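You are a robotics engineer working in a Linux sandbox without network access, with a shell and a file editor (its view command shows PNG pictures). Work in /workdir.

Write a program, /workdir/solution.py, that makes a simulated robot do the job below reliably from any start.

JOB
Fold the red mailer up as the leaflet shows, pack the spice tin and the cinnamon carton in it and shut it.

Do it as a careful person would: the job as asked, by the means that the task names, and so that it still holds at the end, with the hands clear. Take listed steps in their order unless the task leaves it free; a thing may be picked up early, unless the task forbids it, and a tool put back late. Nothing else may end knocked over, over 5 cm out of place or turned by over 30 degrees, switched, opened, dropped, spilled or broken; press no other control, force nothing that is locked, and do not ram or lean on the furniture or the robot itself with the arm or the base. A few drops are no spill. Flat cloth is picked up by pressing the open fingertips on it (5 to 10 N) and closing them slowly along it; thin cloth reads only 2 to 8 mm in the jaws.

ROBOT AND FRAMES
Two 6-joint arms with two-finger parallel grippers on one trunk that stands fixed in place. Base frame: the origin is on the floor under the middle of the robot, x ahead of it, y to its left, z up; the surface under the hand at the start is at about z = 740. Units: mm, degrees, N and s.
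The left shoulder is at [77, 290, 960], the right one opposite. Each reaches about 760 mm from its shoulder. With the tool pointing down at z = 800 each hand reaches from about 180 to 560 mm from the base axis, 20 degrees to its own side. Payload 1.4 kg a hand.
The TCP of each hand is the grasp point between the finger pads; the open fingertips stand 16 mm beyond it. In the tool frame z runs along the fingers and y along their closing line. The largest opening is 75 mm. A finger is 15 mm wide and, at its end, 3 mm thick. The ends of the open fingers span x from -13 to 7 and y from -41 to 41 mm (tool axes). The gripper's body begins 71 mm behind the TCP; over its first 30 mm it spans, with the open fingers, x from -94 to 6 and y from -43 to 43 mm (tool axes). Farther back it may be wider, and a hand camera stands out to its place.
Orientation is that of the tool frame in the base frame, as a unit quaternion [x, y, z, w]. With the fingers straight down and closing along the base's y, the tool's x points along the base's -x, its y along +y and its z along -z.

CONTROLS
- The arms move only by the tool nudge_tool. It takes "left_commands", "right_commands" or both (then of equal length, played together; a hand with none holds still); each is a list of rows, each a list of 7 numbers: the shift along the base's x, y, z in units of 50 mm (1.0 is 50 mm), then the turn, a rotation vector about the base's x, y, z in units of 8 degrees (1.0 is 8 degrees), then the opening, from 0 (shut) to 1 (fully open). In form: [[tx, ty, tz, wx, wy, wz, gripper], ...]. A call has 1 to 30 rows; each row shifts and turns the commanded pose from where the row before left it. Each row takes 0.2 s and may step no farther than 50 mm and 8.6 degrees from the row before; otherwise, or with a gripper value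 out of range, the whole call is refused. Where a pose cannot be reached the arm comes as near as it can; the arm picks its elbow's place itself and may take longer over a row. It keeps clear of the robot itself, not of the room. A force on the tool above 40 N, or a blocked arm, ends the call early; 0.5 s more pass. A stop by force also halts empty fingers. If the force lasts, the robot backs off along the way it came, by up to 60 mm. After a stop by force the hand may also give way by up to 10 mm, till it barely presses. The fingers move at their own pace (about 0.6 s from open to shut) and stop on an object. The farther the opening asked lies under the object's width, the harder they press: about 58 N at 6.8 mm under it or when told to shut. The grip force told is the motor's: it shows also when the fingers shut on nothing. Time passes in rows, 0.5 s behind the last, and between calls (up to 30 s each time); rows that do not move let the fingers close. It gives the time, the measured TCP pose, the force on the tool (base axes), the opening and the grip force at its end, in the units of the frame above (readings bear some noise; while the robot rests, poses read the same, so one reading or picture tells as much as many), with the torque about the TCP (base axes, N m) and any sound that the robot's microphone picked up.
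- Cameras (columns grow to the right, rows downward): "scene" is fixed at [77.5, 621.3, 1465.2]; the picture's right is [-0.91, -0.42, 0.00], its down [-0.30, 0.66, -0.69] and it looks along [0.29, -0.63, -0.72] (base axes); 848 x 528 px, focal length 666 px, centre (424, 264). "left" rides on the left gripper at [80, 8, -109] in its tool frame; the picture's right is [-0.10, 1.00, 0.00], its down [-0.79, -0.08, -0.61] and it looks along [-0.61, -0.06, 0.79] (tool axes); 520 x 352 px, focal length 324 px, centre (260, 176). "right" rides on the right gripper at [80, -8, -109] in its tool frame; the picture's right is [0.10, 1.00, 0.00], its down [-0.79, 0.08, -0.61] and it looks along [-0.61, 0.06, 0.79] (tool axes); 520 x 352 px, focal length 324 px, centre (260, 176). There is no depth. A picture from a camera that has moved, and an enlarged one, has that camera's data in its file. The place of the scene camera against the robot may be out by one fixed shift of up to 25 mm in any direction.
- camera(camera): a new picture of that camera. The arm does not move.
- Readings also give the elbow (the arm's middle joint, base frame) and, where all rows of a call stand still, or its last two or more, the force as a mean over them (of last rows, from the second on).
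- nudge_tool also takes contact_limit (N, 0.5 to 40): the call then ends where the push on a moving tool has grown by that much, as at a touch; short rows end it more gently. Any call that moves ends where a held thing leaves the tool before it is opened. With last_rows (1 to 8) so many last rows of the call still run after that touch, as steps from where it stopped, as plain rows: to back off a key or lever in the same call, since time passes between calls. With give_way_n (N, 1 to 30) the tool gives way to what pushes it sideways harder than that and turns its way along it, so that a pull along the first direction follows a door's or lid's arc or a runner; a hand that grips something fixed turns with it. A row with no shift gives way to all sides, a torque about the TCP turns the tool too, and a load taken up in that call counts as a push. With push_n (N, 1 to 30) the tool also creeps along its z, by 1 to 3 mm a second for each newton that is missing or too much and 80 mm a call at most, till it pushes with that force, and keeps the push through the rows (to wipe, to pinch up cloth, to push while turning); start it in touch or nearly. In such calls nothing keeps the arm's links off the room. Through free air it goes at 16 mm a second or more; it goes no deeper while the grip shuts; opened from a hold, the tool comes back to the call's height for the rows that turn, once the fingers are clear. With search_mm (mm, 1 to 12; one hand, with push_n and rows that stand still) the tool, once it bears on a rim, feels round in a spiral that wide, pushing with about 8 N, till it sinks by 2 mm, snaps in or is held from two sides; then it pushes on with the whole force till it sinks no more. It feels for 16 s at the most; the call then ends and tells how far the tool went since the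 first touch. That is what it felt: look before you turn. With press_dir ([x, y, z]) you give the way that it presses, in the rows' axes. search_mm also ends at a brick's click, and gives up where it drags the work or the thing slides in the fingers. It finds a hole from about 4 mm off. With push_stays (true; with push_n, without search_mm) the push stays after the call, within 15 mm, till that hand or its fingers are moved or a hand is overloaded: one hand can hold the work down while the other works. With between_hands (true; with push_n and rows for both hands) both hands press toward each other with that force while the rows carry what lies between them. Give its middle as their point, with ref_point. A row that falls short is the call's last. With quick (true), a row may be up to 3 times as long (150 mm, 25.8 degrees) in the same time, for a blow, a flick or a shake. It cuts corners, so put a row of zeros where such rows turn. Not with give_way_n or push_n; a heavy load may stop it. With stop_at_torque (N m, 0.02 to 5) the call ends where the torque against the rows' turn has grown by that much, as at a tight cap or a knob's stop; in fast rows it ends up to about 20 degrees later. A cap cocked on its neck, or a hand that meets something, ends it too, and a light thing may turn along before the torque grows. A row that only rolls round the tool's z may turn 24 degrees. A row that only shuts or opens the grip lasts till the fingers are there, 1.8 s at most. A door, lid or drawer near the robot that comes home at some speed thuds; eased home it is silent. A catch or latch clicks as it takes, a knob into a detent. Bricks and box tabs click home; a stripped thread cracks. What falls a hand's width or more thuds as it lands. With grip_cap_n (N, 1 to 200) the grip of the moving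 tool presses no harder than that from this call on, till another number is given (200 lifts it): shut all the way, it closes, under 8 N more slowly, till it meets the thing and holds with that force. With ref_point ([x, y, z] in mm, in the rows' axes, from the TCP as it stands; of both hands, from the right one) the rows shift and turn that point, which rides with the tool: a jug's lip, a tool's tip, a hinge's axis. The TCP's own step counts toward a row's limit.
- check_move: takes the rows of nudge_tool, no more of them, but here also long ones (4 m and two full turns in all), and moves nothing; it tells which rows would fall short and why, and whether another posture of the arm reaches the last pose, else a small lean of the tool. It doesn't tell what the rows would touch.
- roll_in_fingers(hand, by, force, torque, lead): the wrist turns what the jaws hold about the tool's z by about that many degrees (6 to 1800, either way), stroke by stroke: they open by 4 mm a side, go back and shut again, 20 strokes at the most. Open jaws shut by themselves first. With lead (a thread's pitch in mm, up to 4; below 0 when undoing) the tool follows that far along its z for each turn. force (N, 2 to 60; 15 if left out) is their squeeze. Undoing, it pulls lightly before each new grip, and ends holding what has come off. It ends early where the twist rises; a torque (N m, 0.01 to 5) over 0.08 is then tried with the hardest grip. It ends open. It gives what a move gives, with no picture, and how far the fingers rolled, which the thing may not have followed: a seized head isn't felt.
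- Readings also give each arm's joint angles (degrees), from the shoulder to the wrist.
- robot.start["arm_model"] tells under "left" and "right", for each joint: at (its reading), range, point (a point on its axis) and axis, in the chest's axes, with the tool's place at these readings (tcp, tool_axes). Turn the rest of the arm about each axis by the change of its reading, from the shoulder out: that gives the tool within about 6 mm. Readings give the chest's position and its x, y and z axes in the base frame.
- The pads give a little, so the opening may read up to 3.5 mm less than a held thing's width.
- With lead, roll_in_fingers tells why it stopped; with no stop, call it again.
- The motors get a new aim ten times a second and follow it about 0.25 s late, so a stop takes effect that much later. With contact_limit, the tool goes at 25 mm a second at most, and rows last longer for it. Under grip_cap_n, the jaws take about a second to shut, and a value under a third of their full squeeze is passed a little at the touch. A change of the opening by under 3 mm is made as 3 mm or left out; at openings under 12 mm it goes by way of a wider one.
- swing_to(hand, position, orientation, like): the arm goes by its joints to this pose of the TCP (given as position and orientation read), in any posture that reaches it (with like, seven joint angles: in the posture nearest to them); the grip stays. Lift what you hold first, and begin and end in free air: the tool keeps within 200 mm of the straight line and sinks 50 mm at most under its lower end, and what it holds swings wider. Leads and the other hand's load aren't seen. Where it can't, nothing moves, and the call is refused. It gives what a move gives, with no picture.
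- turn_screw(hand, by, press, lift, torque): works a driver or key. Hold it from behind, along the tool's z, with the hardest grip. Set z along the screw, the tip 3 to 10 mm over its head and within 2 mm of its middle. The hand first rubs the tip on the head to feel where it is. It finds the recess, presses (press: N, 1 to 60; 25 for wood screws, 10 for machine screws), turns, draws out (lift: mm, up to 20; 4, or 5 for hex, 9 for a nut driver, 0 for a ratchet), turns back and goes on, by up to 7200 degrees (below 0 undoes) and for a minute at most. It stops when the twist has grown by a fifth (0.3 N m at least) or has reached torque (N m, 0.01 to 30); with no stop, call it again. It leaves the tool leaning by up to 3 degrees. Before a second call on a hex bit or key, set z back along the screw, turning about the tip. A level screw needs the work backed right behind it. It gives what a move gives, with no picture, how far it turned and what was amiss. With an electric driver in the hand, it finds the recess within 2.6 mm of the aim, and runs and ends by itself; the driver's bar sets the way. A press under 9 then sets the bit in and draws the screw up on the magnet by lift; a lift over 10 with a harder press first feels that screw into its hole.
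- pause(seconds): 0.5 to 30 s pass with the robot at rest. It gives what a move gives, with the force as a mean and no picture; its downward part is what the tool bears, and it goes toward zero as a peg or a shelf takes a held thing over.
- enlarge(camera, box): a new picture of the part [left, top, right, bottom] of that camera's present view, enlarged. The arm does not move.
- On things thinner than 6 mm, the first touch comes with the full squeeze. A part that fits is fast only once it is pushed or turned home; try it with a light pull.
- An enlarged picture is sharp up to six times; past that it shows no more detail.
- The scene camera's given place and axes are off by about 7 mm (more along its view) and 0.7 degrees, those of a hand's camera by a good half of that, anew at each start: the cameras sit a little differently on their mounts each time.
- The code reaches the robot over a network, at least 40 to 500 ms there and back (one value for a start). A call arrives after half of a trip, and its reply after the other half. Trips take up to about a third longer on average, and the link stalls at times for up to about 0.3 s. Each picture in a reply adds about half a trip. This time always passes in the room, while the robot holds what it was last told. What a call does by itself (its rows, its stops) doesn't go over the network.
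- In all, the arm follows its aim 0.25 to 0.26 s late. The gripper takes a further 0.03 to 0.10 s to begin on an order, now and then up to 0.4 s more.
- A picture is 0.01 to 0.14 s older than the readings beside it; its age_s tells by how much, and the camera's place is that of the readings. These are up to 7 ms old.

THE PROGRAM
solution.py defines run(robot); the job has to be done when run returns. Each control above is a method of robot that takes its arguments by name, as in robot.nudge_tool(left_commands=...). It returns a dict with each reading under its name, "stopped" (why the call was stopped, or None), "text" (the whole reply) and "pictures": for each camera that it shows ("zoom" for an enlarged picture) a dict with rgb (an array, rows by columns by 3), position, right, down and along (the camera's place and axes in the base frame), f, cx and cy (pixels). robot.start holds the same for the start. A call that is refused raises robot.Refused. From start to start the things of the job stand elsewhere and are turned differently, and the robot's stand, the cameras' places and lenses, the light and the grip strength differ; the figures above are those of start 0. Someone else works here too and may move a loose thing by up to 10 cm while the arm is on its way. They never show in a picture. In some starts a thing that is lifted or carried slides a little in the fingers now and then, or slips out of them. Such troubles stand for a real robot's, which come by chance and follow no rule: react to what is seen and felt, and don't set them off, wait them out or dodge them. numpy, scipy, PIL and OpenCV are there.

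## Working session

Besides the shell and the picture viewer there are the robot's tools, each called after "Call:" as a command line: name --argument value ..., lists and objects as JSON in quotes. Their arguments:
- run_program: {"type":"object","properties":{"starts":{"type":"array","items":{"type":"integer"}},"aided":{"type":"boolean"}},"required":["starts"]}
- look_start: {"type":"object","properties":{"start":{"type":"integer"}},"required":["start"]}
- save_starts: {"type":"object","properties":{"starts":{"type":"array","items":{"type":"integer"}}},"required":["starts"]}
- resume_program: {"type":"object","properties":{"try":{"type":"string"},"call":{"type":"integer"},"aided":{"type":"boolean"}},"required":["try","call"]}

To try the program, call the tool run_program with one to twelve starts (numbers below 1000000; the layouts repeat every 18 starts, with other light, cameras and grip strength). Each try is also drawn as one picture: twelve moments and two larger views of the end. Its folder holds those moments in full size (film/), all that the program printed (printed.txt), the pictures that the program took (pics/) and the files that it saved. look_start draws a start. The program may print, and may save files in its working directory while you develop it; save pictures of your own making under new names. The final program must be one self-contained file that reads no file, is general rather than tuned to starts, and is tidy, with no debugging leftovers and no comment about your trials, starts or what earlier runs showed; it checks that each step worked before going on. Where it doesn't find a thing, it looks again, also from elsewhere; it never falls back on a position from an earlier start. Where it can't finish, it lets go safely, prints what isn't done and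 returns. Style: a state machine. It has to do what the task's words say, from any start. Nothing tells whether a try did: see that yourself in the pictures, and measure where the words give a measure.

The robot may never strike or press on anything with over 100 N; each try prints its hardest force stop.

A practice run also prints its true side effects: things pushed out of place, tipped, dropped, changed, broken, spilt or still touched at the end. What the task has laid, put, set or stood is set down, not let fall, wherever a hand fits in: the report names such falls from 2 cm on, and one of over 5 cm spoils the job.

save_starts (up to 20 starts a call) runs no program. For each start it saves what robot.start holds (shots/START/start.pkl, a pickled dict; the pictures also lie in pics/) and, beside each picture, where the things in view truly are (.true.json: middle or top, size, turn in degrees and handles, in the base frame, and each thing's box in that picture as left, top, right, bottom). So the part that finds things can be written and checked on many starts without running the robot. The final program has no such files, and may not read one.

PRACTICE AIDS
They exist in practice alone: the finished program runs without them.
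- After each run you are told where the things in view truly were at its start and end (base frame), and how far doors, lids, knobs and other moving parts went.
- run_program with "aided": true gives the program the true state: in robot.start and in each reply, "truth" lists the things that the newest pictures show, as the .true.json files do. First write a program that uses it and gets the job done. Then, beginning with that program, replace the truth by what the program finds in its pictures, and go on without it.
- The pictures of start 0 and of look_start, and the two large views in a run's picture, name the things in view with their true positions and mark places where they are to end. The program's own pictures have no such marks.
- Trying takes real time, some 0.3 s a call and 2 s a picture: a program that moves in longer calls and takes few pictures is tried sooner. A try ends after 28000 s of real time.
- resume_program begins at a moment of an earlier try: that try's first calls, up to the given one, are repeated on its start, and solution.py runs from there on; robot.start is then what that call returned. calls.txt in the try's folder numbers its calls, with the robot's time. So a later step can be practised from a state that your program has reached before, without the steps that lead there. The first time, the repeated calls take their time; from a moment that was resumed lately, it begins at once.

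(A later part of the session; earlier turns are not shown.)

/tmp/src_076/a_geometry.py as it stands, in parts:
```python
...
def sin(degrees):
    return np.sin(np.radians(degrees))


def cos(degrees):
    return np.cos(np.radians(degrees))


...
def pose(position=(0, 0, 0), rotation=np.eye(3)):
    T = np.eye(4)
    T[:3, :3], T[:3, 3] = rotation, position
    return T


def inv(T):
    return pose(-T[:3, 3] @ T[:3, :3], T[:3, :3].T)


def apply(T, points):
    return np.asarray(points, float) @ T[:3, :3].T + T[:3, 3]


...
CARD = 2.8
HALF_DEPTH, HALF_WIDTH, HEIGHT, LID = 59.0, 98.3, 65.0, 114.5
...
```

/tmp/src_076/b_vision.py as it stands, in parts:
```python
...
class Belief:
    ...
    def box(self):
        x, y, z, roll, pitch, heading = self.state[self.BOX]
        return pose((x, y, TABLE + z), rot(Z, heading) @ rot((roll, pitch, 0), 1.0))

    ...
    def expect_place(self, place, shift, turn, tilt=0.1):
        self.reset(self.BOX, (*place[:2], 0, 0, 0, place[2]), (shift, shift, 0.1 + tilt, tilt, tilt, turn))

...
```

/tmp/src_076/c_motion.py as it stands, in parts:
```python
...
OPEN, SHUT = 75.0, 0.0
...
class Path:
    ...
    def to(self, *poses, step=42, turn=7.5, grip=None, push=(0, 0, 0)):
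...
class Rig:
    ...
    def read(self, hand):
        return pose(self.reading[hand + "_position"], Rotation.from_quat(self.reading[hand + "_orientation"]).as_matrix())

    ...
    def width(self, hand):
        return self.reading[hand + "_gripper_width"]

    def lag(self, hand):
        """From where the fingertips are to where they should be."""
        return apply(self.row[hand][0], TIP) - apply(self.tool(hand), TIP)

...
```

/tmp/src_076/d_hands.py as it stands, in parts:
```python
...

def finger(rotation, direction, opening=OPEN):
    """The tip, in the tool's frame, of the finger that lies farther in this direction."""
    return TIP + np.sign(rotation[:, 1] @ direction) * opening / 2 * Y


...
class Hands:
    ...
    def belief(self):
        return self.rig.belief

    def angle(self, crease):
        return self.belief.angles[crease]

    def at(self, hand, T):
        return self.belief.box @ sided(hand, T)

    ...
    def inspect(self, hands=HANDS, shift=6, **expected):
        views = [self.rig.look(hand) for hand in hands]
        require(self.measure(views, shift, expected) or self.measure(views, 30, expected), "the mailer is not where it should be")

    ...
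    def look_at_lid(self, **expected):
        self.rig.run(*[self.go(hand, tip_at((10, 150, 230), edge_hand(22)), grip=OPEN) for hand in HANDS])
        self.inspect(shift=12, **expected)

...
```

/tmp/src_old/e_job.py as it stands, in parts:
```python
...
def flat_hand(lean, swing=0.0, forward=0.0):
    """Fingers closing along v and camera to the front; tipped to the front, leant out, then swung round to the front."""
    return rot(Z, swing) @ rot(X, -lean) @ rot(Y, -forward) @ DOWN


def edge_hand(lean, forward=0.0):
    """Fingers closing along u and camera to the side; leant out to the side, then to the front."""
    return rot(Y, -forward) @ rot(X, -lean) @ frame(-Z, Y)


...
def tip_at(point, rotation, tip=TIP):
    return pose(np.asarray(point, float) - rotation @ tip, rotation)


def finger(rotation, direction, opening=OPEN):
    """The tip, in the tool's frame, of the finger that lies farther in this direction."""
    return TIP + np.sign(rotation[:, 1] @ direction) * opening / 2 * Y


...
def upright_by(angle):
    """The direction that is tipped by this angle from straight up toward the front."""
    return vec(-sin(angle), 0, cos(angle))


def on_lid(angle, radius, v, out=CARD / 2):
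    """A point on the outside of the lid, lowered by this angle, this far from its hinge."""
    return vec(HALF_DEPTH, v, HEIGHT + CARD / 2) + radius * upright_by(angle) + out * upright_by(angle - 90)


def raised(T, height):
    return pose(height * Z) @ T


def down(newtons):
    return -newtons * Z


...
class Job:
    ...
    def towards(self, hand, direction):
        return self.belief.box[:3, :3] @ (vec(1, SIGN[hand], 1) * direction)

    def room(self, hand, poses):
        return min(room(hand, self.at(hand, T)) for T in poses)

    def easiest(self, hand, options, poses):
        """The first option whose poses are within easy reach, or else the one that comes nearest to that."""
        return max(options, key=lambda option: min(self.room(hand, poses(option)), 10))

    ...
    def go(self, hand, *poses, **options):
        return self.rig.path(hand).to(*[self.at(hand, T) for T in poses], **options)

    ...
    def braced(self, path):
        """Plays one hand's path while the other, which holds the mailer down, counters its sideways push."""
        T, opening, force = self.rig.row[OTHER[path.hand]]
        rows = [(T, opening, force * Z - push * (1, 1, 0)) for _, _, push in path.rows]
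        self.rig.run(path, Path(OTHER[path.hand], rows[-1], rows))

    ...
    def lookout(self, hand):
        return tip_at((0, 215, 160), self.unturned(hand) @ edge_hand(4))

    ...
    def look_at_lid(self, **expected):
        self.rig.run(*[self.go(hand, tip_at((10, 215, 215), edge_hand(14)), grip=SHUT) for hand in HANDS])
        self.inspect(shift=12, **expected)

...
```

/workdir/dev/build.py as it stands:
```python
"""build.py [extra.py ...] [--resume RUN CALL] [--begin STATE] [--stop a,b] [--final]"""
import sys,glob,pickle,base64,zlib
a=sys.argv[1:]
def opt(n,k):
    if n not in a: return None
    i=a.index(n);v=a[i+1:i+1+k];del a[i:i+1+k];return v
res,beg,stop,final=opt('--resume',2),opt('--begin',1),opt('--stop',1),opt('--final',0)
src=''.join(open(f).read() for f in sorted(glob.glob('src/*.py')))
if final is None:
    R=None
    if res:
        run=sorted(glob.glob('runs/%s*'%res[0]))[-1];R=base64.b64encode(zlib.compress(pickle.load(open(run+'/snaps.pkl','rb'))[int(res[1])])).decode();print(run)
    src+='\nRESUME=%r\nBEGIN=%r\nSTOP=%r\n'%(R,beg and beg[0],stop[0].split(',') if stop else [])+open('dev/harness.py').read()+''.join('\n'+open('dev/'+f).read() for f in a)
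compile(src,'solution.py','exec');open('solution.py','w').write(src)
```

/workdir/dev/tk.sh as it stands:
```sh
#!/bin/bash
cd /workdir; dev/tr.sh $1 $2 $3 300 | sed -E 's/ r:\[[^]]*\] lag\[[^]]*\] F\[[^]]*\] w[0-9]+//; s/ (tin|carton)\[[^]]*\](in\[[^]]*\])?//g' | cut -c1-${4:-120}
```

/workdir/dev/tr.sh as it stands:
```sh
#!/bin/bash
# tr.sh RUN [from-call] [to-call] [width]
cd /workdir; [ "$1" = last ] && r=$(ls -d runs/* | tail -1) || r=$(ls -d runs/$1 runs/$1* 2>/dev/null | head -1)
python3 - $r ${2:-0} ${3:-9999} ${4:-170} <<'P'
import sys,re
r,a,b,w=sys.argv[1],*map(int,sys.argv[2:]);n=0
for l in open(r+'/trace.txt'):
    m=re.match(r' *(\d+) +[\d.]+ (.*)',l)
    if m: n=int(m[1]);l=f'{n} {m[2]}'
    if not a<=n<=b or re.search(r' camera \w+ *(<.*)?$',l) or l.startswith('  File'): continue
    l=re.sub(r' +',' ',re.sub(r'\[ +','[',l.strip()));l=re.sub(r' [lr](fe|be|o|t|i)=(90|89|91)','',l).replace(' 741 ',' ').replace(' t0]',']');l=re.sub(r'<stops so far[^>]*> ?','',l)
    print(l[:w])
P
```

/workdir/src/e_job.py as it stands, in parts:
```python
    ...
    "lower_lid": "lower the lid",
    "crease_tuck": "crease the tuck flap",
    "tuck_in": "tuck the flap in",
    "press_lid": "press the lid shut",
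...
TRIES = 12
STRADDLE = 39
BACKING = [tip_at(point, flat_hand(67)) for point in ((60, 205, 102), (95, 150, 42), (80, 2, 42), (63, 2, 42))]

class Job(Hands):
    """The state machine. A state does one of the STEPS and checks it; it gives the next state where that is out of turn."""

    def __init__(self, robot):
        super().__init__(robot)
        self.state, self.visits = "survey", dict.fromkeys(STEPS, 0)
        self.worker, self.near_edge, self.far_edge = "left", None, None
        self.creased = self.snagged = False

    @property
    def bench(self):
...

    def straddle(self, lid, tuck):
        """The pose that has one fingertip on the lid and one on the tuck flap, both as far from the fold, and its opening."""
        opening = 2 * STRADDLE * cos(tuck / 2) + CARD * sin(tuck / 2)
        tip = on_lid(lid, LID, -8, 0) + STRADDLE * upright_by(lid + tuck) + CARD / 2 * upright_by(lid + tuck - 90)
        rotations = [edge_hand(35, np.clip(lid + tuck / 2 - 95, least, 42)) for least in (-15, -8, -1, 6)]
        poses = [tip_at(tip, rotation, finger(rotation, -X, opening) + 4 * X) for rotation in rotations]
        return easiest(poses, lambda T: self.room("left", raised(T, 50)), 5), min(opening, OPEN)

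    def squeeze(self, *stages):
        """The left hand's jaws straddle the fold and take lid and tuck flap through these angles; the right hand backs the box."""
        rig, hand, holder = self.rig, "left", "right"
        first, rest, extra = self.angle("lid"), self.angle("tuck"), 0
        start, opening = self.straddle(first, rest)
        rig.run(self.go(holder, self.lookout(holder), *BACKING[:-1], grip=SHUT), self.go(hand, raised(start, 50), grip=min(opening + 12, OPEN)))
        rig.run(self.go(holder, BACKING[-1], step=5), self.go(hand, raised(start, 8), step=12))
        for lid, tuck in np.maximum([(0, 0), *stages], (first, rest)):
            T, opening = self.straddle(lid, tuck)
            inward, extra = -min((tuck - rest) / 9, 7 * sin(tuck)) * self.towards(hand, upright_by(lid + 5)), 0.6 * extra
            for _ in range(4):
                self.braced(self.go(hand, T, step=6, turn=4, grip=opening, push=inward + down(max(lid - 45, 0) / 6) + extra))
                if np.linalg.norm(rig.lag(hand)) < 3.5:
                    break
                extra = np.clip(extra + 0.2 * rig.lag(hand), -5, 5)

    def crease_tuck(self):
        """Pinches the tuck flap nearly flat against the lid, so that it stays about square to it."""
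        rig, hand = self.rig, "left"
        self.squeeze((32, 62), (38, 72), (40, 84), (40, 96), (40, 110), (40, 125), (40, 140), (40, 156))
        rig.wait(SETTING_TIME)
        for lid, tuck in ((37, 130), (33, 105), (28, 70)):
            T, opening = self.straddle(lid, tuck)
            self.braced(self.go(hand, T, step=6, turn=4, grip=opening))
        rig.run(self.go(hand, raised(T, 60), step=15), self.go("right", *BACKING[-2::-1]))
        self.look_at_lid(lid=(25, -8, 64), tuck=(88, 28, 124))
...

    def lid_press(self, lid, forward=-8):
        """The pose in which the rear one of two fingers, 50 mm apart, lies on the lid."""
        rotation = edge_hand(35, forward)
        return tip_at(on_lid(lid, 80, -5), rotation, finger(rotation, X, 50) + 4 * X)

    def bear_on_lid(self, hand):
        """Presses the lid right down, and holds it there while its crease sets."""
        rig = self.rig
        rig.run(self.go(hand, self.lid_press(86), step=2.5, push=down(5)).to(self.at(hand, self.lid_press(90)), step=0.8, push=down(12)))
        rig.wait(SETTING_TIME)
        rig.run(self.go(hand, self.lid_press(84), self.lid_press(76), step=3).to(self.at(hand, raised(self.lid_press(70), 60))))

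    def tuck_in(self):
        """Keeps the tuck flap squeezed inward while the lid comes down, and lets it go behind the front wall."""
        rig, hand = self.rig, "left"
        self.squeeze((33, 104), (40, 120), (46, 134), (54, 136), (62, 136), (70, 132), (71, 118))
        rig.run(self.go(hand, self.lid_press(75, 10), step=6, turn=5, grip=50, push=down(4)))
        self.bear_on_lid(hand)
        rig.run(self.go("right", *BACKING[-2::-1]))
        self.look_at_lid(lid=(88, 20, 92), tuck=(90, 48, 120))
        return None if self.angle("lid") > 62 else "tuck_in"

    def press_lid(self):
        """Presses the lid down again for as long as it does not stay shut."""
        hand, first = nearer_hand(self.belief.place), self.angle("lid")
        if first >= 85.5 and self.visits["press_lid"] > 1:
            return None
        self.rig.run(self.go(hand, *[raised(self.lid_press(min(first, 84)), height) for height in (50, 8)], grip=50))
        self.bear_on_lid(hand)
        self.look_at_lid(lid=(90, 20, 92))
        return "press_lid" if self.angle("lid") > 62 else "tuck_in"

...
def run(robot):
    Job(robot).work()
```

```bash
cd /workdir && dev/tk.sh 078 304 430
```

```text
304 squeeze l:[10 -12 180] lag[2 1 0] F[3 -3 1] w72 [400 -10 2] TF=55
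305 squeeze l:[-7 -13 157] lag[0 1 -1] F[-3 2 2] w68 [400 -11 2] lid=31 TF=62
306 squeeze l:[-14 -12 139] lag[-3 0 -1] F[4 -3 1] w65 [399 -10 2] lid=37 TF=74
307 squeeze l:[-13 -11 132] lag[-5 0 -3] F[3 -1 4] w60 [399 -10 2] lid=40 TF=83
308 squeeze l:[-14 -12 131] lag[-4 0 -3] F[1 0 3] w60 [399 -10 2]
309 squeeze l:[-15 -12 131] lag[-3 1 -2] F[1 0 5] w60 [399 -10 2]
310 squeeze l:[-17 -11 129] lag[-1 0 0] F[5 -3 3] w60 [399 -10 2] lid=43 TF=81
311 squeeze l:[-19 -10 122] lag[3 -2 4] F[0 -1 3] w55 [399 -10 1] lid=49 TF=83
312 squeeze l:[-18 -10 122] lag[3 -1 4] F[-1 0 3] w55 [399 -11 1]
313 squeeze l:[-18 -10 122] lag[3 -1 4] F[-1 1 1] w55 [399 -11 1]
314 squeeze l:[-18 -10 124] lag[2 -1 2] F[-3 0 1] w55 [399 -11 1]
315 squeeze l:[-17 -10 122] lag[6 -2 2] F[2 -3 2] w47 [399 -11 2] TF=94
316 squeeze l:[-16 -10 122] lag[5 -2 1] F[-4 0 2] w47 [399 -11 2] TF=96
317 squeeze l:[-15 -10 123] lag[3 -1 0] F[1 -3 3] w47 [399 -11 2] TF=99
318 squeeze l:[-15 -10 122] lag[8 -1 0] F[-4 1 3] w38 [398 -11 2] TF=113
319 squeeze l:[-13 -10 122] lag[6 -2 -1] F[-3 -1 4] w38 [398 -11 2] TF=115
320 squeeze l:[-13 -10 122] lag[5 -2 -1] F[-9 1 4] w38 [398 -11 2]
321 squeeze l:[-12 -10 123] lag[5 -1 -2] F[-6 1 4] w38 [398 -11 2]
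322 squeeze l:[-22 -13 128] lag[0 0 0] F[-1 1 1] w30 <stopped:stopped in row 2 (left hand): the held thing left the tool
323 squeeze l:[-13 -13 126] lag[10 2 -5] F[-8 2 9] w30 [402 -13 2] TF=115
324 squeeze l:[-13 -13 123] lag[11 2 -2] F[-11 1 7] w30 [402 -13 2]
325 squeeze l:[-14 -13 120] lag[12 2 1] F[-13 2 7] w30 [402 -13 2] lid=51
326 squeeze l:[-14 -13 120] lag[12 1 1] F[-10 0 8] w30 [402 -13 2]
327 squeeze l:[-17 -14 118] lag[20 3 4] F[-6 -1 6] w21 [408 -14 1] lid=57
328 squeeze l:[-15 -13 120] lag[17 2 2] F[-9 1 7] w20 [410 -14 0]
329 squeeze l:[-15 -13 120] lag[17 2 2] F[-10 0 6] w20 [410 -14 742 0]
330 squeeze l:[-14 -13 120] lag[17 2 2] F[-10 -1 6] w20 [410 -14 0] lid=56
331 pause [410 -14 0]
332 crease_tuck l:[-8 -15 129] lag[5 3 -5] F[-2 1 4] w36 [410 -14 0] lid=49 TF=101
333 crease_tuck l:[-3 -14 137] lag[-3 3 -4] F[-1 -1 1] w50 [409 -14 0] lid=42 TF=84
334 crease_tuck l:[6 -9 157] lag[-8 -2 0] F[-6 4 -2] w66 [406 -14 0] lid=32 TF=69
335 crease_tuck l:[8 -10 219] lag[-9 -1 -2] F[-4 2 -1] w66 [406 -14 0]
336 look_at_lid l:[18 152 230] lag[-8 -2 0] F[2 -2 1] w75 [406 -14 0]
fit 0.89/145 [402.4 -16.5 -1.6] f=92 b=89 l=34 t=68 lw=91 rw=92
fit 1.00/148 [402.3 -14.8 -1.5] f=92 b=89 l=33 t=68 lw=91 rw=91
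--- crease_tuck @338
339 squeeze l:[-1 -10 200] lag[-9 -1 -1] F[-2 1 0] w75 [406 -14 0]
340 squeeze l:[-2 -9 156] lag[-8 -2 2] F[-3 1 0] w75 [404 -14 0]
341 squeeze l:[-5 -10 150] lag[-5 -1 -1] F[2 0 3] w66 [404 -14 0] lid=34 TF=71
342 squeeze l:[-7 -11 150] lag[-3 0 -1] F[1 -1 2] w66 [404 -14 0]
343 squeeze l:[-7 -11 150] lag[-3 0 -1] F[4 -1 2] w66 [404 -14 0]
344 squeeze l:[-13 -9 137] lag[-4 -2 1] F[5 -2 1] w66 [403 -14 0] lid=41 TF=74
345 squeeze l:[-15 -10 138] lag[-2 -1 1] F[5 -2 0] w66 [403 -14 0]
346 squeeze l:[-15 -11 129] lag[-3 -1 0] F[7 -4 2] w60 [403 -14 0] lid=42 TF=86
347 squeeze l:[-14 -8 124] lag[-1 -3 2] F[4 -3 1] w54 [403 -14 0] lid=47 TF=94
348 squeeze l:[-15 -9 124] lag[-1 -2 2] F[-3 2 0] w54 [403 -14 0]
349 squeeze l:[-14 -8 120] lag[2 -3 4] F[-2 0 2] w48 [403 -14 0] lid=49 TF=106
350 squeeze l:[-14 -9 121] lag[2 -3 3] F[1 -2 3] w48 [403 -14 0]
351 squeeze l:[-12 -9 123] lag[1 -2 1] F[-1 0 3] w48 [403 -15 0] lid=47
352 squeeze l:[-16 -9 117] lag[9 -2 4] F[-2 1 4] w39 [403 -15 0] lid=50 TF=115
353 squeeze l:[-14 -9 120] lag[7 -2 1] F[-4 0 3] w39 [403 -15 742 0]
354 squeeze l:[-13 -9 122] lag[6 -2 0] F[-7 1 4] w39 [403 -15 742 0] lid=48
355 squeeze l:[-12 -9 124] lag[5 -2 -2] F[-8 0 4] w39 [403 -15 742 0]
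356 squeeze l:[-15 -9 128] lag[12 -2 -6] F[-4 0 8] w30 [403 -15 742 0] lid=46
357 squeeze l:[-14 -9 127] lag[12 -2 -6] F[-7 0 9] w30 [404 -15 742 0]
358 squeeze l:[-15 -9 126] lag[12 -2 -5] F[-9 3 8] w30 [404 -15 742 0]
359 squeeze l:[-15 -9 126] lag[13 -2 -5] F[-9 4 11] w30 [404 -15 0]
360 squeeze l:[-23 -11 114] lag[25 0 8] F[-7 2 8] w22 [410 -16 742 0] lid=60
361 squeeze l:[-22 -11 114] lag[24 0 8] F[-11 4 6] w22 [410 -16 742 0]
362 squeeze l:[-21 -11 117] lag[24 0 5] F[-12 4 6] w21 [410 -16 742 0] lid=58
363 squeeze l:[-20 -12 120] lag[22 0 2] F[-11 4 6] w20 [410 -16 742 0] lid=56
364 pause [411 -16 742 0]
365 crease_tuck l:[-12 -13 127] lag[9 1 -3] F[-7 2 3] w36 [411 -16 -1] lid=50 TF=105
366 crease_tuck l:[-5 -14 138] lag[-1 3 -5] F[-9 3 0] w50 [411 -16 -1] lid=42 TF=84
367 crease_tuck l:[6 -10 158] lag[-7 -1 -1] F[-8 3 -1] w66 [408 -16 -1] lid=34 TF=69
368 crease_tuck l:[6 -9 219] lag[-7 -2 -1] F[-5 2 -2] w66 [407 -17 -1]
369 look_at_lid l:[17 151 230] lag[-7 -1 0] F[4 -1 2] w75 [407 -17 -1]
fit 0.91/144 [404.2 -19.6 -2.1] f=92 b=89 l=36 t=67 lw=91 rw=91
fit 0.99/139 [403.6 -18.1 -2. ] f=92 b=90 l=35 t=67 lw=91 rw=91
--- crease_tuck @371
372 squeeze l:[-7 -10 197] lag[-6 -2 -1] F[-5 3 -1] w75 [407 -17 -1]
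373 squeeze l:[-8 -10 154] lag[-4 -1 1] F[-8 4 -2] w75 [405 -17 -1]
374 squeeze l:[-8 -11 149] lag[-5 -1 -3] F[1 0 2] w67 [405 -17 -1]
375 squeeze l:[-13 -10 144] lag[1 -2 2] F[-9 4 0] w67 [405 -17 -1] lid=37
376 squeeze l:[-13 -9 144] lag[0 -2 2] F[-3 2 1] w67 [405 -17 -1]
377 squeeze l:[-14 -10 137] lag[-3 -1 1] F[3 -3 1] w64 [405 -17 -1] lid=42 TF=72
378 squeeze l:[-15 -8 128] lag[-3 -3 1] F[1 -1 3] w60 [405 -17 -1] lid=45 TF=83
379 squeeze l:[-17 -9 127] lag[-1 -2 2] F[-1 0 1] w60 [405 -17 -1]
380 squeeze l:[-15 -8 124] lag[0 -4 2] F[3 -2 1] w55 [405 -17 -1] lid=48 TF=91
381 squeeze l:[-16 -8 124] lag[1 -3 2] F[0 0 1] w55 [405 -17 -1]
382 squeeze l:[-16 -9 125] lag[0 -2 1] F[0 -1 2] w55 [405 -17 -1]
383 squeeze l:[-15 -8 120] lag[3 -3 3] F[-1 -1 3] w47 [405 -17 0] TF=106
384 squeeze l:[-15 -8 121] lag[3 -3 3] F[-2 2 2] w47 [405 -17 0]
385 squeeze l:[-13 -9 122] lag[1 -2 1] F[-5 2 1] w47 [404 -18 0] TF=108
386 squeeze l:[-16 -9 118] lag[9 -3 3] F[-1 -2 4] w38 [404 -18 0] lid=51 TF=115
387 squeeze l:[-15 -9 119] lag[8 -3 2] F[-6 1 4] w39 [404 -18 742 0]
388 squeeze l:[-13 -9 123] lag[6 -3 -1] F[-3 -1 4] w39 [404 -18 742 0] lid=49
389 squeeze l:[-13 -9 123] lag[6 -2 -2] F[-10 3 3] w39 [404 -18 0]
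390 squeeze l:[-15 -9 128] lag[13 -2 -7] F[-6 0 8] w30 [405 -18 742 0] lid=46
391 squeeze l:[-15 -9 126] lag[13 -2 -5] F[-6 1 9] w30 [405 -18 742 0]
392 squeeze l:[-15 -9 126] lag[13 -2 -5] F[-8 2 8] w30 [405 -18 742 0]
393 squeeze l:[-16 -9 125] lag[14 -2 -4] F[-7 3 9] w30 [405 -18 742 0] lid=48
394 squeeze l:[-22 -12 115] lag[25 0 7] F[-8 2 8] w22 [412 -20 742 -1] lid=59
395 squeeze l:[-21 -12 116] lag[23 1 6] F[-11 4 7] w22 [412 -20 742 -1]
396 squeeze l:[-20 -12 118] lag[23 1 4] F[-11 5 6] w22 [412 -20 742 -1] lid=57
397 squeeze l:[-19 -11 121] lag[22 0 1] F[-11 4 7] w21 [412 -20 742 -1]
398 pause [412 -20 742 -1]
399 crease_tuck l:[-12 -13 127] lag[9 2 -3] F[-5 1 2] w36 [412 -20 -1] lid=48 TF=106
400 crease_tuck l:[-5 -15 137] lag[-1 4 -4] F[-7 3 -1] w50 [412 -20 -1] lid=41 TF=87
401 crease_tuck l:[6 -10 159] lag[-7 -1 2] F[3 -1 -1] w65 [412 -20 -1] lid=34 TF=69
402 crease_tuck l:[7 -10 218] lag[-8 -2 3] F[-5 3 -3] w65 [411 -20 -1]
403 look_at_lid l:[18 150 228] lag[-8 0 2] F[4 -1 1] w75 [411 -20 -1]
fit 0.90/145 [407.3 -23.3 -2.6] f=92 b=90 l=36 t=67 lw=91 rw=91
fit 1.00/146 [407.4 -22.1 -2.5] f=92 b=90 l=35 t=67 lw=91 rw=91
--- tuck_in @405
406 squeeze l:[-5 -10 198] lag[-8 -1 -2] F[-2 1 0] w75 [411 -20 -1]
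407 squeeze l:[-7 -10 153] lag[-6 -2 1] F[1 0 1] w75 [409 -21 -1]
408 squeeze l:[-9 -11 147] lag[-4 -1 -1] F[6 -3 2] w66 [409 -21 -1] lid=36 TF=72
409 squeeze l:[-11 -10 144] lag[-2 -1 2] F[6 -3 2] w66 [409 -21 -1] lid=38
410 squeeze l:[-13 -8 126] lag[5 -4 4] F[4 -3 3] w50 [409 -21 -1] lid=50 TF=92
411 squeeze l:[-13 -8 127] lag[4 -3 3] F[3 -3 3] w50 [409 -21 -1] TF=94
412 squeeze l:[-12 -8 127] lag[3 -3 3] F[-3 -1 1] w50 [409 -21 -1]
413 squeeze l:[-9 -9 132] lag[1 -2 -2] F[-6 3 2] w50 [408 -21 0] lid=46 TF=96
414 squeeze l:[-15 -8 121] lag[6 -3 1] F[1 -4 5] w42 [408 -21 0] lid=53 TF=115
415 squeeze l:[-14 -8 121] lag[6 -3 1] F[-4 -1 5] w42 [408 -21 742 0]
416 squeeze l:[-13 -8 124] lag[4 -3 -2] F[-3 -1 4] w42 [408 -21 0] lid=51
417 squeeze l:[-13 -9 125] lag[4 -2 -3] F[-4 0 5] w42 [408 -22 0]
418 squeeze l:[-25 -9 107] lag[15 -2 7] F[-4 -1 4] w34 [409 -21 0] lid=62
419 squeeze l:[-24 -9 110] lag[14 -2 5] F[-7 2 3] w34 [409 -21 0]
420 squeeze l:[-22 -10 114] lag[12 -1 0] F[-7 0 4] w34 [409 -21 0] lid=58
421 squeeze l:[-22 -10 114] lag[12 -1 0] F[-11 5 5] w34 [409 -21 0]
422 squeeze l:[-30 -10 94] lag[15 -1 10] F[-4 0 4] w31 [410 -21 -1] lid=69
423 squeeze l:[-28 -10 96] lag[13 -1 9] F[-7 -2 2] w31 [411 -21 -1]
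424 squeeze l:[-28 -10 99] lag[13 -1 5] F[-10 1 2] w31 [411 -21 -1] lid=67
425 squeeze l:[-28 -10 99] lag[12 -1 5] F[-8 2 4] w31 [411 -21 -1]
426 squeeze l:[-31 -11 83] lag[12 -1 11] F[-7 1 4] w31 [412 -22 -1] lid=76
427 squeeze l:[-30 -10 84] lag[10 -1 10] F[-9 2 3] w31 [413 -21 -1]
428 squeeze l:[-30 -10 84] lag[10 -1 10] F[-10 2 3] w31 [413 -21 -1]
429 squeeze l:[-30 -10 84] lag[11 -1 10] F[-10 2 3] w31 [413 -21 -1]
430 squeeze l:[-30 -12 76] lag[6 0 6] F[-9 4 11] w35 [414 -23 742 -1] lid=80
```

```bash
cd /workdir && python3 - <<'P'
s=open('src/e_job.py').read()
a=s.index('    def straddle(self, lid, tuck):');b=s.index('    def lid_press(self')
s=s[:a]+s[b:]
a=s.index('    def tuck_in(self):');b=s.index('    def press_lid(self):')
new='''    def straddle(self, lid, tuck):
        """The pose that has one fingertip on the lid and one on the tuck flap, both as far from the fold, and its opening."""
        radius = np.interp(tuck, (85, 115), (39, 33))
        opening = 2 * radius * cos(tuck / 2) + CARD * sin(tuck / 2)
        tip = on_lid(lid, LID, -8, 0) + radius * upright_by(lid + tuck) + CARD / 2 * upright_by(lid + tuck - 90)
        rotations = [edge_hand(35, np.clip(lid + tuck / 2 - 95, least, 42)) for least in (-15, -8, -1, 6)]
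        poses = [tip_at(tip, rotation, finger(rotation, -X, opening) + 4 * X) for rotation in rotations]
        return easiest(poses, lambda T: self.room("left", raised(T, 50)), 5), min(opening, OPEN)

    def tuck_in(self):
        """The jaws straddle the fold and squeeze the tuck flap in against the wings, then bring the lid down; a finger backs the box."""
        rig, hand, holder = self.rig, "left", "right"
        first, rest, extra = self.angle("lid"), self.angle("tuck"), np.zeros(3)
        backing = [tip_at(point, flat_hand(67)) for point in ((60, 205, 102), (95, 150, 42), (80, 2, 42))]
        start, opening = self.straddle(first, rest)
        rig.run(self.go(holder, self.lookout(holder), *backing, grip=SHUT), self.go(hand, raised(start, 50), grip=min(opening + 12, OPEN)))
        rig.run(self.go(holder, pose(-17 * X) @ backing[-1], step=5), self.go(hand, raised(start, 8), step=12))
        stages = [(0, 0), (32, 62), (38, 72), (40, 84), (41, 96), (42, 107), (44, 117), (52, 117), (60, 117), (68, 114)]
        for lid, tuck in np.maximum(stages, (first, rest)):
            T, opening = self.straddle(lid, tuck)
            inward, extra = -min((tuck - rest) / 9, 6.5) * self.towards(hand, upright_by(lid + 5)), 0.6 * extra
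            for _ in range(4):
                self.braced(self.go(hand, T, step=6, turn=4, grip=opening, push=inward + down(max(lid - 45, 0) / 8) + extra))
                if np.linalg.norm(rig.lag(hand)) < 3.5:
                    break
                extra = np.clip(extra + 0.2 * rig.lag(hand), -4, 4)
        self.braced(self.go(hand, self.lid_press(74, 10), step=6, turn=5, grip=50, push=down(4)))
        self.bear_on_lid(hand)
        rig.run(self.go(holder, *backing[::-1]))
        self.look_at_lid(lid=(88, 20, 92), tuck=(90, 48, 120))
        return None if self.angle("lid") > 62 else "tuck_in"

'''
s=s[:a]+new+s[b:]
s=s.replace('''    "crease_tuck": "crease the tuck flap",\n''','')
a=s.index('STRADDLE = 39');b=s.index('\n\nclass Job')
s=s[:a]+s[b:]
open('src/e_job.py','w').write(s)
P
sed -n 25,34p src/e_job.py; python3 dev/build.py --resume 076_start48 311 --stop press_lid
```

```text
    "lower_lid": "lower the lid",
    "tuck_in": "tuck the flap in",
    "press_lid": "press the lid shut",
}
TRIES = 12


class Job(Hands):
    """The state machine. A state does one of the STEPS and checks it; it gives the next state where that is out of turn."""

runs/076_start48
```

Call:
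resume_program --try "076_start48" --call 311 --aided true

```text
start 48: the program ran to its end; ended at 849 s after 89 calls; force stops 0; side effects: none; picture: runs/079_start48/film.png
truly, at the start (base frame, mm): red mailer middle [424.0, 90.0, 741.0], turned -72.0 degrees; spice tin middle [533.0, 431.0, 750.0], turned -173.0 degrees; red mailer inside top [427.0, 92.0, 743.0], turned -72.0 degrees; cinnamon carton middle [651.0, -188.0, 750.0], turned -6.0 degrees; red mailer left inner wall middle [360.0, 282.0, 741.0], turned to 0.0 degrees (shut 90.0, open 0.0); red mailer left wall top middle [371.0, 249.0, 741.0], turned to 0.0 degrees (shut 90.0, open 0.0); red mailer left outer wall middle [382.0, 215.0, 741.0], turned to -0.0 degrees (shut 90.0, open 0.0); red mailer right inner wall middle [487.0, -102.0, 741.0], turned to 0.0 degrees (shut 90.0, open 0.0); red mailer left back ear middle [471.0, 234.0, 741.0], turned to 0.0 degrees (shut 90.0, open 0.0); red mailer left front ear middle [300.0, 177.0, 741.0], turned to -0.0 degrees (shut 90.0, open 0.0)
truly, at the end (base frame, mm): red mailer left wall top middle [364.0, 84.0, 807.0], turned to 82.2 degrees (shut 90.0, open 0.0); red mailer right wall top middle [355.0, -107.0, 807.0], turned to 82.9 degrees (shut 90.0, open 0.0); red mailer left lid wing middle [364.0, 73.0, 780.0], turned to 94.9 degrees (shut 90.0, open 0.0); red mailer left outer wall middle [364.0, 87.0, 774.0], turned to 89.6 degrees (shut 90.0, open 0.0); red mailer left inner wall middle [364.0, 80.0, 775.0], turned to 97.1 degrees (shut 90.0, open 0.0); red mailer right lid wing middle [356.0, -96.0, 780.0], turned to 95.3 degrees (shut 90.0, open 0.0); red mailer right outer wall middle [355.0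, -110.0, 774.0], turned to 89.6 degrees (shut 90.0, open 0.0); red mailer right inner wall middle [355.0, -103.0, 775.0], turned to 96.4 degrees (shut 90.0, open 0.0); red mailer lid middle [360.0, -11.0, 804.0], turned to 90.8 degrees (shut 90.0, open 0.0); red mailer back wall middle [418.0, -14.0, 774.0], turned to 91.2 degrees (shut 90.0, open 0.0); red mailer tuck flap middle [303.0, -9.0, 773.0], turned to 89.0 degrees (shut 90.0, open 0.0); red mailer front wall middle [300.0, -9.0, 774.0], turned to 89.2 degrees (shut 90.0, open 0.0)
truly, parts that move: red mailer left inner wall turns from 90 (shut) to 0 (open) degrees: 0 at the start, 0 to 107.4 on the way, 97.1 at the end; red mailer left wall top turns from 90 (shut) to 0 (open) degrees: 0 at the start, 0 to 95.4 on the way, 82.2 at the end; red mailer left outer wall turns from 90 (shut) to 0 (open) degrees: -0 at the start, -0 to 90.4 on the way, 89.6 at the end; red mailer right inner wall turns from 90 (shut) to 0 (open) degrees: 0 at the start, 0 to 108.2 on the way, 96.4 at the end; red mailer left back ear turns from 90 (shut) to 0 (open) degrees: 0 at the start, -22.4 to 146.9 on the way, 89.5 at the end; red mailer left front ear turns from 90 (shut) to 0 (open) degrees: -0 at the start, -0 to 150.4 on the way, 89.5 at the end; red mailer front wall turns from 90 (shut) to 0 (open) degrees: 0 at the start, 0 to 102.9 on the way, 89.2 at the end; red mailer right front ear turns from 90 (shut) to 0 (open) degrees: -0 at the start, -9.9 to 162.7 on the way, 89.5 at the end
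again {'centre': 5, 'crease_back': 3, 'pack_tight': 3, 'tuck_in': 3}
```

```bash
cd /workdir && dev/tk.sh 079 314 430
```

```text
314 tuck_in l:[8 -14 184] lag[3 3 1] F[8 -4 3] w72 [414 -18 -2] lid=24 TF=54
315 tuck_in l:[10 -13 183] lag[2 2 2] F[-1 0 -1] w72 [414 -18 -2]
316 tuck_in l:[-7 -13 158] lag[0 2 -3] F[-6 2 0] w69 [412 -18 -2] lid=32 TF=59
317 tuck_in l:[-18 -12 138] lag[1 1 1] F[-1 0 1] w65 [412 -18 -2] lid=41 TF=69
318 tuck_in l:[-22 -11 128] lag[4 0 1] F[2 -1 3] w60 [412 -18 -2] lid=46 TF=76
319 tuck_in l:[-21 -11 128] lag[3 -1 1] F[2 -2 3] w60 [412 -18 -2] TF=78
320 tuck_in l:[-25 -10 124] lag[9 -2 3] F[4 -4 4] w52 [412 -18 -2] lid=48 TF=88
321 tuck_in l:[-24 -9 124] lag[7 -2 2] F[-4 1 2] w52 [412 -18 -2] TF=91
322 tuck_in l:[-19 -10 126] lag[3 -2 0] F[-8 3 3] w52 [412 -18 -2] lid=46 TF=97
323 tuck_in l:[-17 -9 126] lag[2 -2 -1] F[-1 -2 5] w44 [412 -18 -2] TF=114
324 tuck_in l:[-8 -8 122] lag[-7 -3 0] F[-3 -1 4] w35 [411 -18 -2] lid=37 TF=137
325 tuck_in l:[-3 -9 124] lag[-11 -3 -1] F[-6 2 2] w35 [406 -18 -2] lid=29 TF=142
326 tuck_in l:[-6 -11 123] lag[-9 0 -1] F[2 0 3] w35 [406 -18 -2]
327 tuck_in l:[-8 -12 123] lag[-7 1 0] F[1 2 4] w36 [406 -18 -2]
328 tuck_in l:[-14 -10 109] lag[-7 -1 3] F[2 -3 2] w35 [406 -18 -2] lid=42 TF=144
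329 tuck_in l:[-16 -11 109] lag[-6 0 3] F[-1 1 1] w35 [406 -18 -2]
330 tuck_in l:[-15 -11 109] lag[-6 0 3] F[1 0 1] w35 [406 -18 -2]
331 tuck_in l:[-15 -11 109] lag[-6 0 3] F[0 1 0] w35 [406 -18 -2]
332 tuck_in l:[-15 -11 105] lag[-12 0 -5] F[1 1 3] w35 [406 -18 -2] TF=146
333 tuck_in l:[-16 -12 104] lag[-11 1 -3] F[-1 2 4] w35 [406 -18 -2]
334 tuck_in l:[-16 -12 103] lag[-11 0 -3] F[2 -2 3] w36 [406 -18 -2] lid=44
335 tuck_in l:[-17 -12 103] lag[-10 0 -2] F[1 -1 4] w36 [406 -18 -2]
336 tuck_in l:[-18 -10 93] lag[-14 -1 -5] F[0 0 5] w39 [405 -18 -2] lid=49
337 tuck_in l:[-20 -12 92] lag[-12 1 -4] F[-1 3 6] w39 [405 -18 -2] TF=144
338 tuck_in l:[-20 -12 91] lag[-12 1 -3] F[3 -1 5] w39 [404 -18 -2]
339 tuck_in l:[-20 -12 90] lag[-12 0 -3] F[0 0 7] w39 [404 -18 -2] lid=50
340 tuck_in l:[-21 -12 97] lag[-21 4 -9] F[-3 3 3] w51 [403 -18 -2] lid=44 TF=135
341 bear_on_lid l:[-19 -18 97] lag[-26 10 -24] F[-3 4 19] w52 [403 -20 742 -2] lid=45 TF=138
342 pause [403 -20 742 -2]
343 bear_on_lid l:[-20 -19 106] lag[0 0 0] F[-2 2 1] w50 <stopped:stopped in row 5 (left hand): the held thing left the 
344 bear_on_lid l:[-42 -6 155] lag[2 -2 6] F[-1 1 -2] w49 [374 -10 -2] lid=23 TF=98
345 tuck_in [374 -10 -2]
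346 look_at_lid l:[9 151 226] lag[1 -1 4] F[1 -1 -1] w75 [374 -10 -2] TF=87
fit 1.00/122 [365.3 -12.3 -1.5] f=90 b=89 l=25 t=85 lw=92 rw=92
fit 1.00/178 [366.5 -11.2 -1.3] f=90 b=90 l=25 t=85 lw=92 rw=92
--- tuck_in @348
349 tuck_in l:[3 -13 203] lag[0 2 0] F[-3 1 -1] w71 [374 -10 -2]
350 tuck_in l:[1 -14 162] lag[2 2 -2] F[0 0 1] w71 [372 -10 -3]
351 tuck_in l:[-1 -12 154] lag[3 0 -1] F[0 0 2] w59 [372 -10 -3] lid=25
352 tuck_in l:[0 -12 153] lag[3 0 0] F[-4 3 1] w59 [371 -10 -3] TF=88
353 tuck_in l:[-9 -11 141] lag[1 -1 0] F[4 -2 0] w59 [371 -10 -3] lid=30 TF=95
354 tuck_in l:[-13 -11 134] lag[-2 0 -2] F[5 -2 1] w59 [371 -10 -3] lid=34 TF=98
355 tuck_in l:[-16 -11 130] lag[-2 0 -1] F[3 -1 1] w59 [371 -10 -3] lid=37
356 tuck_in l:[-18 -11 126] lag[1 -1 1] F[4 -2 0] w51 [369 -10 -3] lid=40 TF=109
357 tuck_in l:[-15 -9 123] lag[0 -2 2] F[2 -2 2] w44 [369 -10 -3] lid=39 TF=123
358 tuck_in l:[-10 -8 122] lag[-5 -4 1] F[4 -4 1] w37 [367 -10 -3] lid=36 TF=135
359 tuck_in l:[-11 -9 122] lag[-3 -2 0] F[5 -4 1] w37 [367 -10 -3]
360 tuck_in l:[-12 -10 122] lag[-2 -1 1] F[2 -1 1] w37 [367 -10 -3]
361 tuck_in l:[-19 -9 113] lag[-2 -2 -1] F[2 -1 3] w37 [367 -10 -3] lid=44
362 tuck_in l:[-23 -9 103] lag[-4 -2 -2] F[2 -3 2] w37 [367 -10 -3] lid=52 TF=137
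363 tuck_in l:[-24 -10 102] lag[-3 -1 -1] F[1 0 4] w37 [367 -10 -3]
364 tuck_in l:[-24 -10 102] lag[-3 -1 -2] F[0 0 2] w37 [367 -10 -3]
365 tuck_in l:[-25 -11 102] lag[-3 0 -2] F[2 0 3] w37 [367 -10 -3]
366 tuck_in l:[-28 -11 90] lag[-3 -1 -2] F[-1 2 6] w37 [367 -10 -3] lid=61
367 tuck_in l:[-29 -11 89] lag[-3 0 -1] F[0 2 6] w37 [367 -10 -3]
368 tuck_in l:[-34 -10 91] lag[-8 2 -3] F[-2 2 5] w48 [367 -10 -3] lid=64 TF=121
369 bear_on_lid l:[-30 -13 93] lag[-15 5 -19] F[-5 5 22] w52 [368 -11 746 -3 t4] lid=70 TF=113
370 pause [368 -12 746 -3 t5] lid=72
371 bear_on_lid l:[-39 -9 158] lag[-1 1 3] F[0 0 -2] w49 [366 -13 -3] lid=42 TF=87
372 tuck_in [366 -13 -3]
373 look_at_lid l:[8 148 230] lag[2 2 0] F[0 -1 -1] w75 [366 -13 -3]
fit 0.91/144 [356.9 -15.6 -2.3] f=90 b=90 l=44 t=86 lw=92 rw=92
fit 0.89/139 [358. -13.6 -2.1] f=90 b=90 l=44 t=86 lw=92 rw=92
--- tuck_in @375
376 tuck_in l:[-24 -10 174] lag[3 -2 0] F[-2 2 1] w71 [366 -13 -3]
377 tuck_in l:[-22 -12 132] lag[1 1 -1] F[0 -1 2] w71 [365 -13 -3]
378 tuck_in l:[-22 -12 126] lag[1 0 -2] F[3 -2 2] w59 [365 -13 -3] lid=44 TF=89
379 tuck_in l:[-23 -12 125] lag[1 1 -2] F[0 0 3] w59 [365 -13 -3]
380 tuck_in l:[-23 -12 125] lag[1 1 -2] F[0 0 3] w59 [365 -13 -3]
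381 tuck_in l:[-23 -12 125] lag[1 1 -2] F[0 0 3] w59 [365 -13 -3]
382 tuck_in l:[-22 -11 122] lag[3 0 1] F[2 -1 1] w52 [365 -13 -3] lid=47 TF=99
383 tuck_in l:[-21 -10 121] lag[4 -2 2] F[4 -3 1] w44 [364 -13 -3] lid=49 TF=110
384 tuck_in l:[-20 -9 121] lag[4 -2 2] F[0 -2 1] w44 [364 -12 -3]
385 tuck_in l:[-18 -9 122] lag[2 -2 1] F[2 -2 0] w44 [364 -12 -3] TF=114
386 tuck_in l:[-17 -9 121] lag[2 -2 1] F[0 -1 1] w37 [364 -12 -3] lid=47 TF=126
387 tuck_in l:[-22 -8 110] lag[1 -3 2] F[3 -4 0] w37 [364 -12 -3] lid=54
388 tuck_in l:[-22 -8 110] lag[1 -3 2] F[0 -1 0] w37 [364 -12 -3]
389 tuck_in l:[-22 -9 111] lag[0 -2 1] F[-2 1 1] w37 [363 -12 -2] TF=128
390 tuck_in l:[-26 -9 99] lag[-2 -2 1] F[0 -1 2] w37 [363 -12 -2] lid=60 TF=131
391 tuck_in l:[-28 -9 88] lag[-4 -2 -1] F[-2 0 4] w38 [363 -12 -2] lid=65
392 tuck_in l:[-29 -10 88] lag[-3 -1 0] F[0 1 3] w38 [363 -12 -2]
393 tuck_in l:[-36 -11 89] lag[-7 2 -1] F[-2 1 2] w50 [360 -12 -3] lid=67 TF=113
394 bear_on_lid l:[-42 -9 71] lag[-3 1 3] F[1 0 13] w50 [360 -11 -3] lid=91 TF=93
395 pause [360 -12 -3]
396 bear_on_lid l:[-40 -9 160] lag[-1 1 1] F[0 0 -3] w50 [360 -11 -3] TF=89
397 tuck_in [360 -11 -3]
398 look_at_lid l:[10 152 227] lag[0 -2 3] F[1 -1 0] w75 [360 -11 -3]
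fit 0.96/127 [351.4 -15.4 -1.9] f=90 b=90 l=88 t=88 lw=92 rw=92
fit 0.89/118 [351.9 -12.8 -1.8] f=90 b=90 l=88 t=88 lw=92 rw=92
--- press_lid @400
--- end
```

```bash
cd /workdir && python3 - <<'P'
s=open('src/e_job.py').read()
a=s.index('    def lid_press(self');b=s.index('    def bear_on_lid')
s=s[:a]+'''    def lid_press(self, lid, forward=-8, opening=OPEN):
        """The pose in which the rear one of the open fingers lies on the lid."""
        rotation = edge_hand(35, forward)
        return tip_at(on_lid(lid, 82, -5), rotation, finger(rotation, X, opening) + 4 * X)

'''+s[b:]
a=s.index('    def tuck_in(self):');b=s.index('    def press_lid(self):')
new='''    def tuck_in(self):
        """The jaws straddle the fold and squeeze the tuck flap inward, then bring the lid down; a finger backs the box."""
        rig, hand, holder = self.rig, "left", "right"
        backing = [tip_at(point, flat_hand(67)) for point in ((60, 205, 102), (95, 150, 42), (80, 2, 42))]
        rig.run(self.go(holder, self.lookout(holder), *backing, grip=SHUT).to(self.at(holder, pose(-18 * X) @ backing[-1]), step=5),
                self.go(hand, LID_VIEW, grip=OPEN))
        self.inspect([hand], 12, lid=(self.angle("lid"), -8, 64), tuck=(self.angle("tuck"), 28, 100))
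        first, rest, backstop = self.angle("lid"), self.angle("tuck"), rig.tool(holder)[:3, 3]

        def given():
            return pose((rig.tool(holder)[:3, 3] - backstop) * X)

        def follow(lid, tuck, extra):
            T, opening = self.straddle(lid, tuck)
            inward = -min((tuck - rest) / 9, 6.5) * self.towards(hand, upright_by(lid + 5))
            self.braced(rig.path(hand).to(given() @ self.at(hand, T), step=6, turn=4, grip=opening, push=inward + extra))

        def lid_under_finger():
            tool = inv(given() @ self.belief.box) @ rig.tool(hand)
            u, _, z = apply(tool, finger(tool[:3, :3], X, rig.width(hand)) + 4 * X) - on_lid(0, 0, 0)
            return np.degrees(np.arctan2(-u, z))

        start, opening = self.straddle(first, rest)
        rig.run(self.go(hand, raised(start, 50), grip=min(opening + 12, OPEN)).to(self.at(hand, raised(start, 8)), step=12))
        extra, newtons = np.zeros(3), 1
        for stage in np.maximum([(0, 0), (32, 62), (38, 72), (40, 84), (41, 96), (42, 107), (44, 117)], (first, rest)):
            extra = 0.6 * extra
            for _ in range(4):
                follow(*stage, extra)
                if np.linalg.norm(rig.lag(hand)) < 3.5:
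                    break
                extra = np.clip(extra + 0.2 * rig.lag(hand), -4, 4)
        for lid in np.maximum((52, 60, 68), first):
            for _ in range(5):
                follow(lid, 117, extra + down(newtons))
                short = lid - lid_under_finger()
                newtons = np.clip(newtons + short / 3, 0, 11)
                if short < 3:
                    break
        self.belief.expect_place(self.belief.place + given()[:3, 3], 5, 2)
        path = rig.path(hand)
        for lid, forward, opening in ((71, 24, 46), (74, 14, 60), (77, 2, OPEN)):
            path.to(self.at(hand, self.lid_press(lid, forward, opening)), step=5, turn=4, grip=opening, push=down(5))
        self.braced(path)
        self.bear_on_lid(hand)
        rig.run(self.go(holder, *backing[::-1]))
        self.look_at_lid(lid=(88, 20, 92), tuck=(90, 48, 120))
        return None if self.angle("lid") > 62 else "tuck_in"

'''
s=s[:a]+new+s[b:]
s=s.replace("for height in (50, 8)], grip=50))","for height in (50, 8)], grip=OPEN))")
open('src/e_job.py','w').write(s)
s=open('src/d_hands.py').read()
s=s.replace("self.go(hand, tip_at((10, 150, 230), edge_hand(22)), grip=OPEN)","self.go(hand, LID_VIEW, grip=OPEN)")
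s=s.replace('''def finger(rotation, direction''','''LID_VIEW = tip_at((10, 150, 230), edge_hand(22))


def finger(rotation, direction''')
open('src/d_hands.py','w').write(s)
P
python3 dev/build.py --resume 076_start48 311 --stop press_lid
```

```text
runs/076_start48
```

Call:
resume_program --try "076_start48" --call 311 --aided true

```text
start 48: the program ran to its end; ended at 754 s after 28 calls; force stops 0; side effects: none; picture: runs/080_start48/film.png
truly, at the start (base frame, mm): red mailer middle [424.0, 90.0, 741.0], turned -72.0 degrees; spice tin middle [533.0, 431.0, 750.0], turned -173.0 degrees; red mailer inside top [427.0, 92.0, 743.0], turned -72.0 degrees; cinnamon carton middle [651.0, -188.0, 750.0], turned -6.0 degrees; red mailer left inner wall middle [360.0, 282.0, 741.0], turned to 0.0 degrees (shut 90.0, open 0.0); red mailer left wall top middle [371.0, 249.0, 741.0], turned to 0.0 degrees (shut 90.0, open 0.0); red mailer left outer wall middle [382.0, 215.0, 741.0], turned to -0.0 degrees (shut 90.0, open 0.0); red mailer right inner wall middle [487.0, -102.0, 741.0], turned to 0.0 degrees (shut 90.0, open 0.0); red mailer left back ear middle [471.0, 234.0, 741.0], turned to 0.0 degrees (shut 90.0, open 0.0); red mailer left front ear middle [300.0, 177.0, 741.0], turned to -0.0 degrees (shut 90.0, open 0.0)
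truly, at the end (base frame, mm): red mailer left wall top middle [389.0, 80.0, 807.0], turned to 82.2 degrees (shut 90.0, open 0.0); red mailer right wall top middle [379.0, -110.0, 807.0], turned to 82.8 degrees (shut 90.0, open 0.0); red mailer left lid wing middle [389.0, 70.0, 780.0], turned to 94.9 degrees (shut 90.0, open 0.0); red mailer left outer wall middle [389.0, 83.0, 774.0], turned to 89.6 degrees (shut 90.0, open 0.0); red mailer left inner wall middle [389.0, 76.0, 775.0], turned to 97.1 degrees (shut 90.0, open 0.0); red mailer right lid wing middle [380.0, -100.0, 780.0], turned to 95.4 degrees (shut 90.0, open 0.0); red mailer right outer wall middle [379.0, -113.0, 774.0], turned to 89.6 degrees (shut 90.0, open 0.0); red mailer right inner wall middle [379.0, -106.0, 775.0], turned to 96.5 degrees (shut 90.0, open 0.0); red mailer lid middle [384.0, -15.0, 804.0], turned to 90.9 degrees (shut 90.0, open 0.0); red mailer back wall middle [442.0, -18.0, 774.0], turned to 91.2 degrees (shut 90.0, open 0.0); red mailer tuck flap middle [328.0, -12.0, 773.0], turned to 88.7 degrees (shut 90.0, open 0.0); red mailer front wall middle [325.0, -12.0, 774.0], turned to 89.2 degrees (shut 90.0, open 0.0)
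truly, parts that move: red mailer left inner wall turns from 90 (shut) to 0 (open) degrees: 0 at the start, 0 to 97.1 on the way, 97.1 at the end; red mailer left wall top turns from 90 (shut) to 0 (open) degrees: 0 at the start, 0 to 82.2 on the way, 82.2 at the end; red mailer left outer wall turns from 90 (shut) to 0 (open) degrees: -0 at the start, -0 to 89.6 on the way, 89.6 at the end; red mailer right inner wall turns from 90 (shut) to 0 (open) degrees: 0 at the start, 0 to 96.5 on the way, 96.5 at the end; red mailer left back ear turns from 90 (shut) to 0 (open) degrees: 0 at the start, 0 to 0 on the way, 0 at the end; red mailer left front ear turns from 90 (shut) to 0 (open) degrees: -0 at the start, -0 to 89.5 on the way, 89.5 at the end; red mailer right lid wing turns from 90 (shut) to 0 (open) degrees: 95.5 at the start, 95.4 to 95.5 on the way, 95.4 at the end; red mailer tuck flap turns from 90 (shut) to 0 (open) degrees: 51.2 at the start, 51.2 to 141.6 on the way, 88.7 at the end
again {'centre': 5, 'crease_back': 3, 'pack_tight': 3}
```

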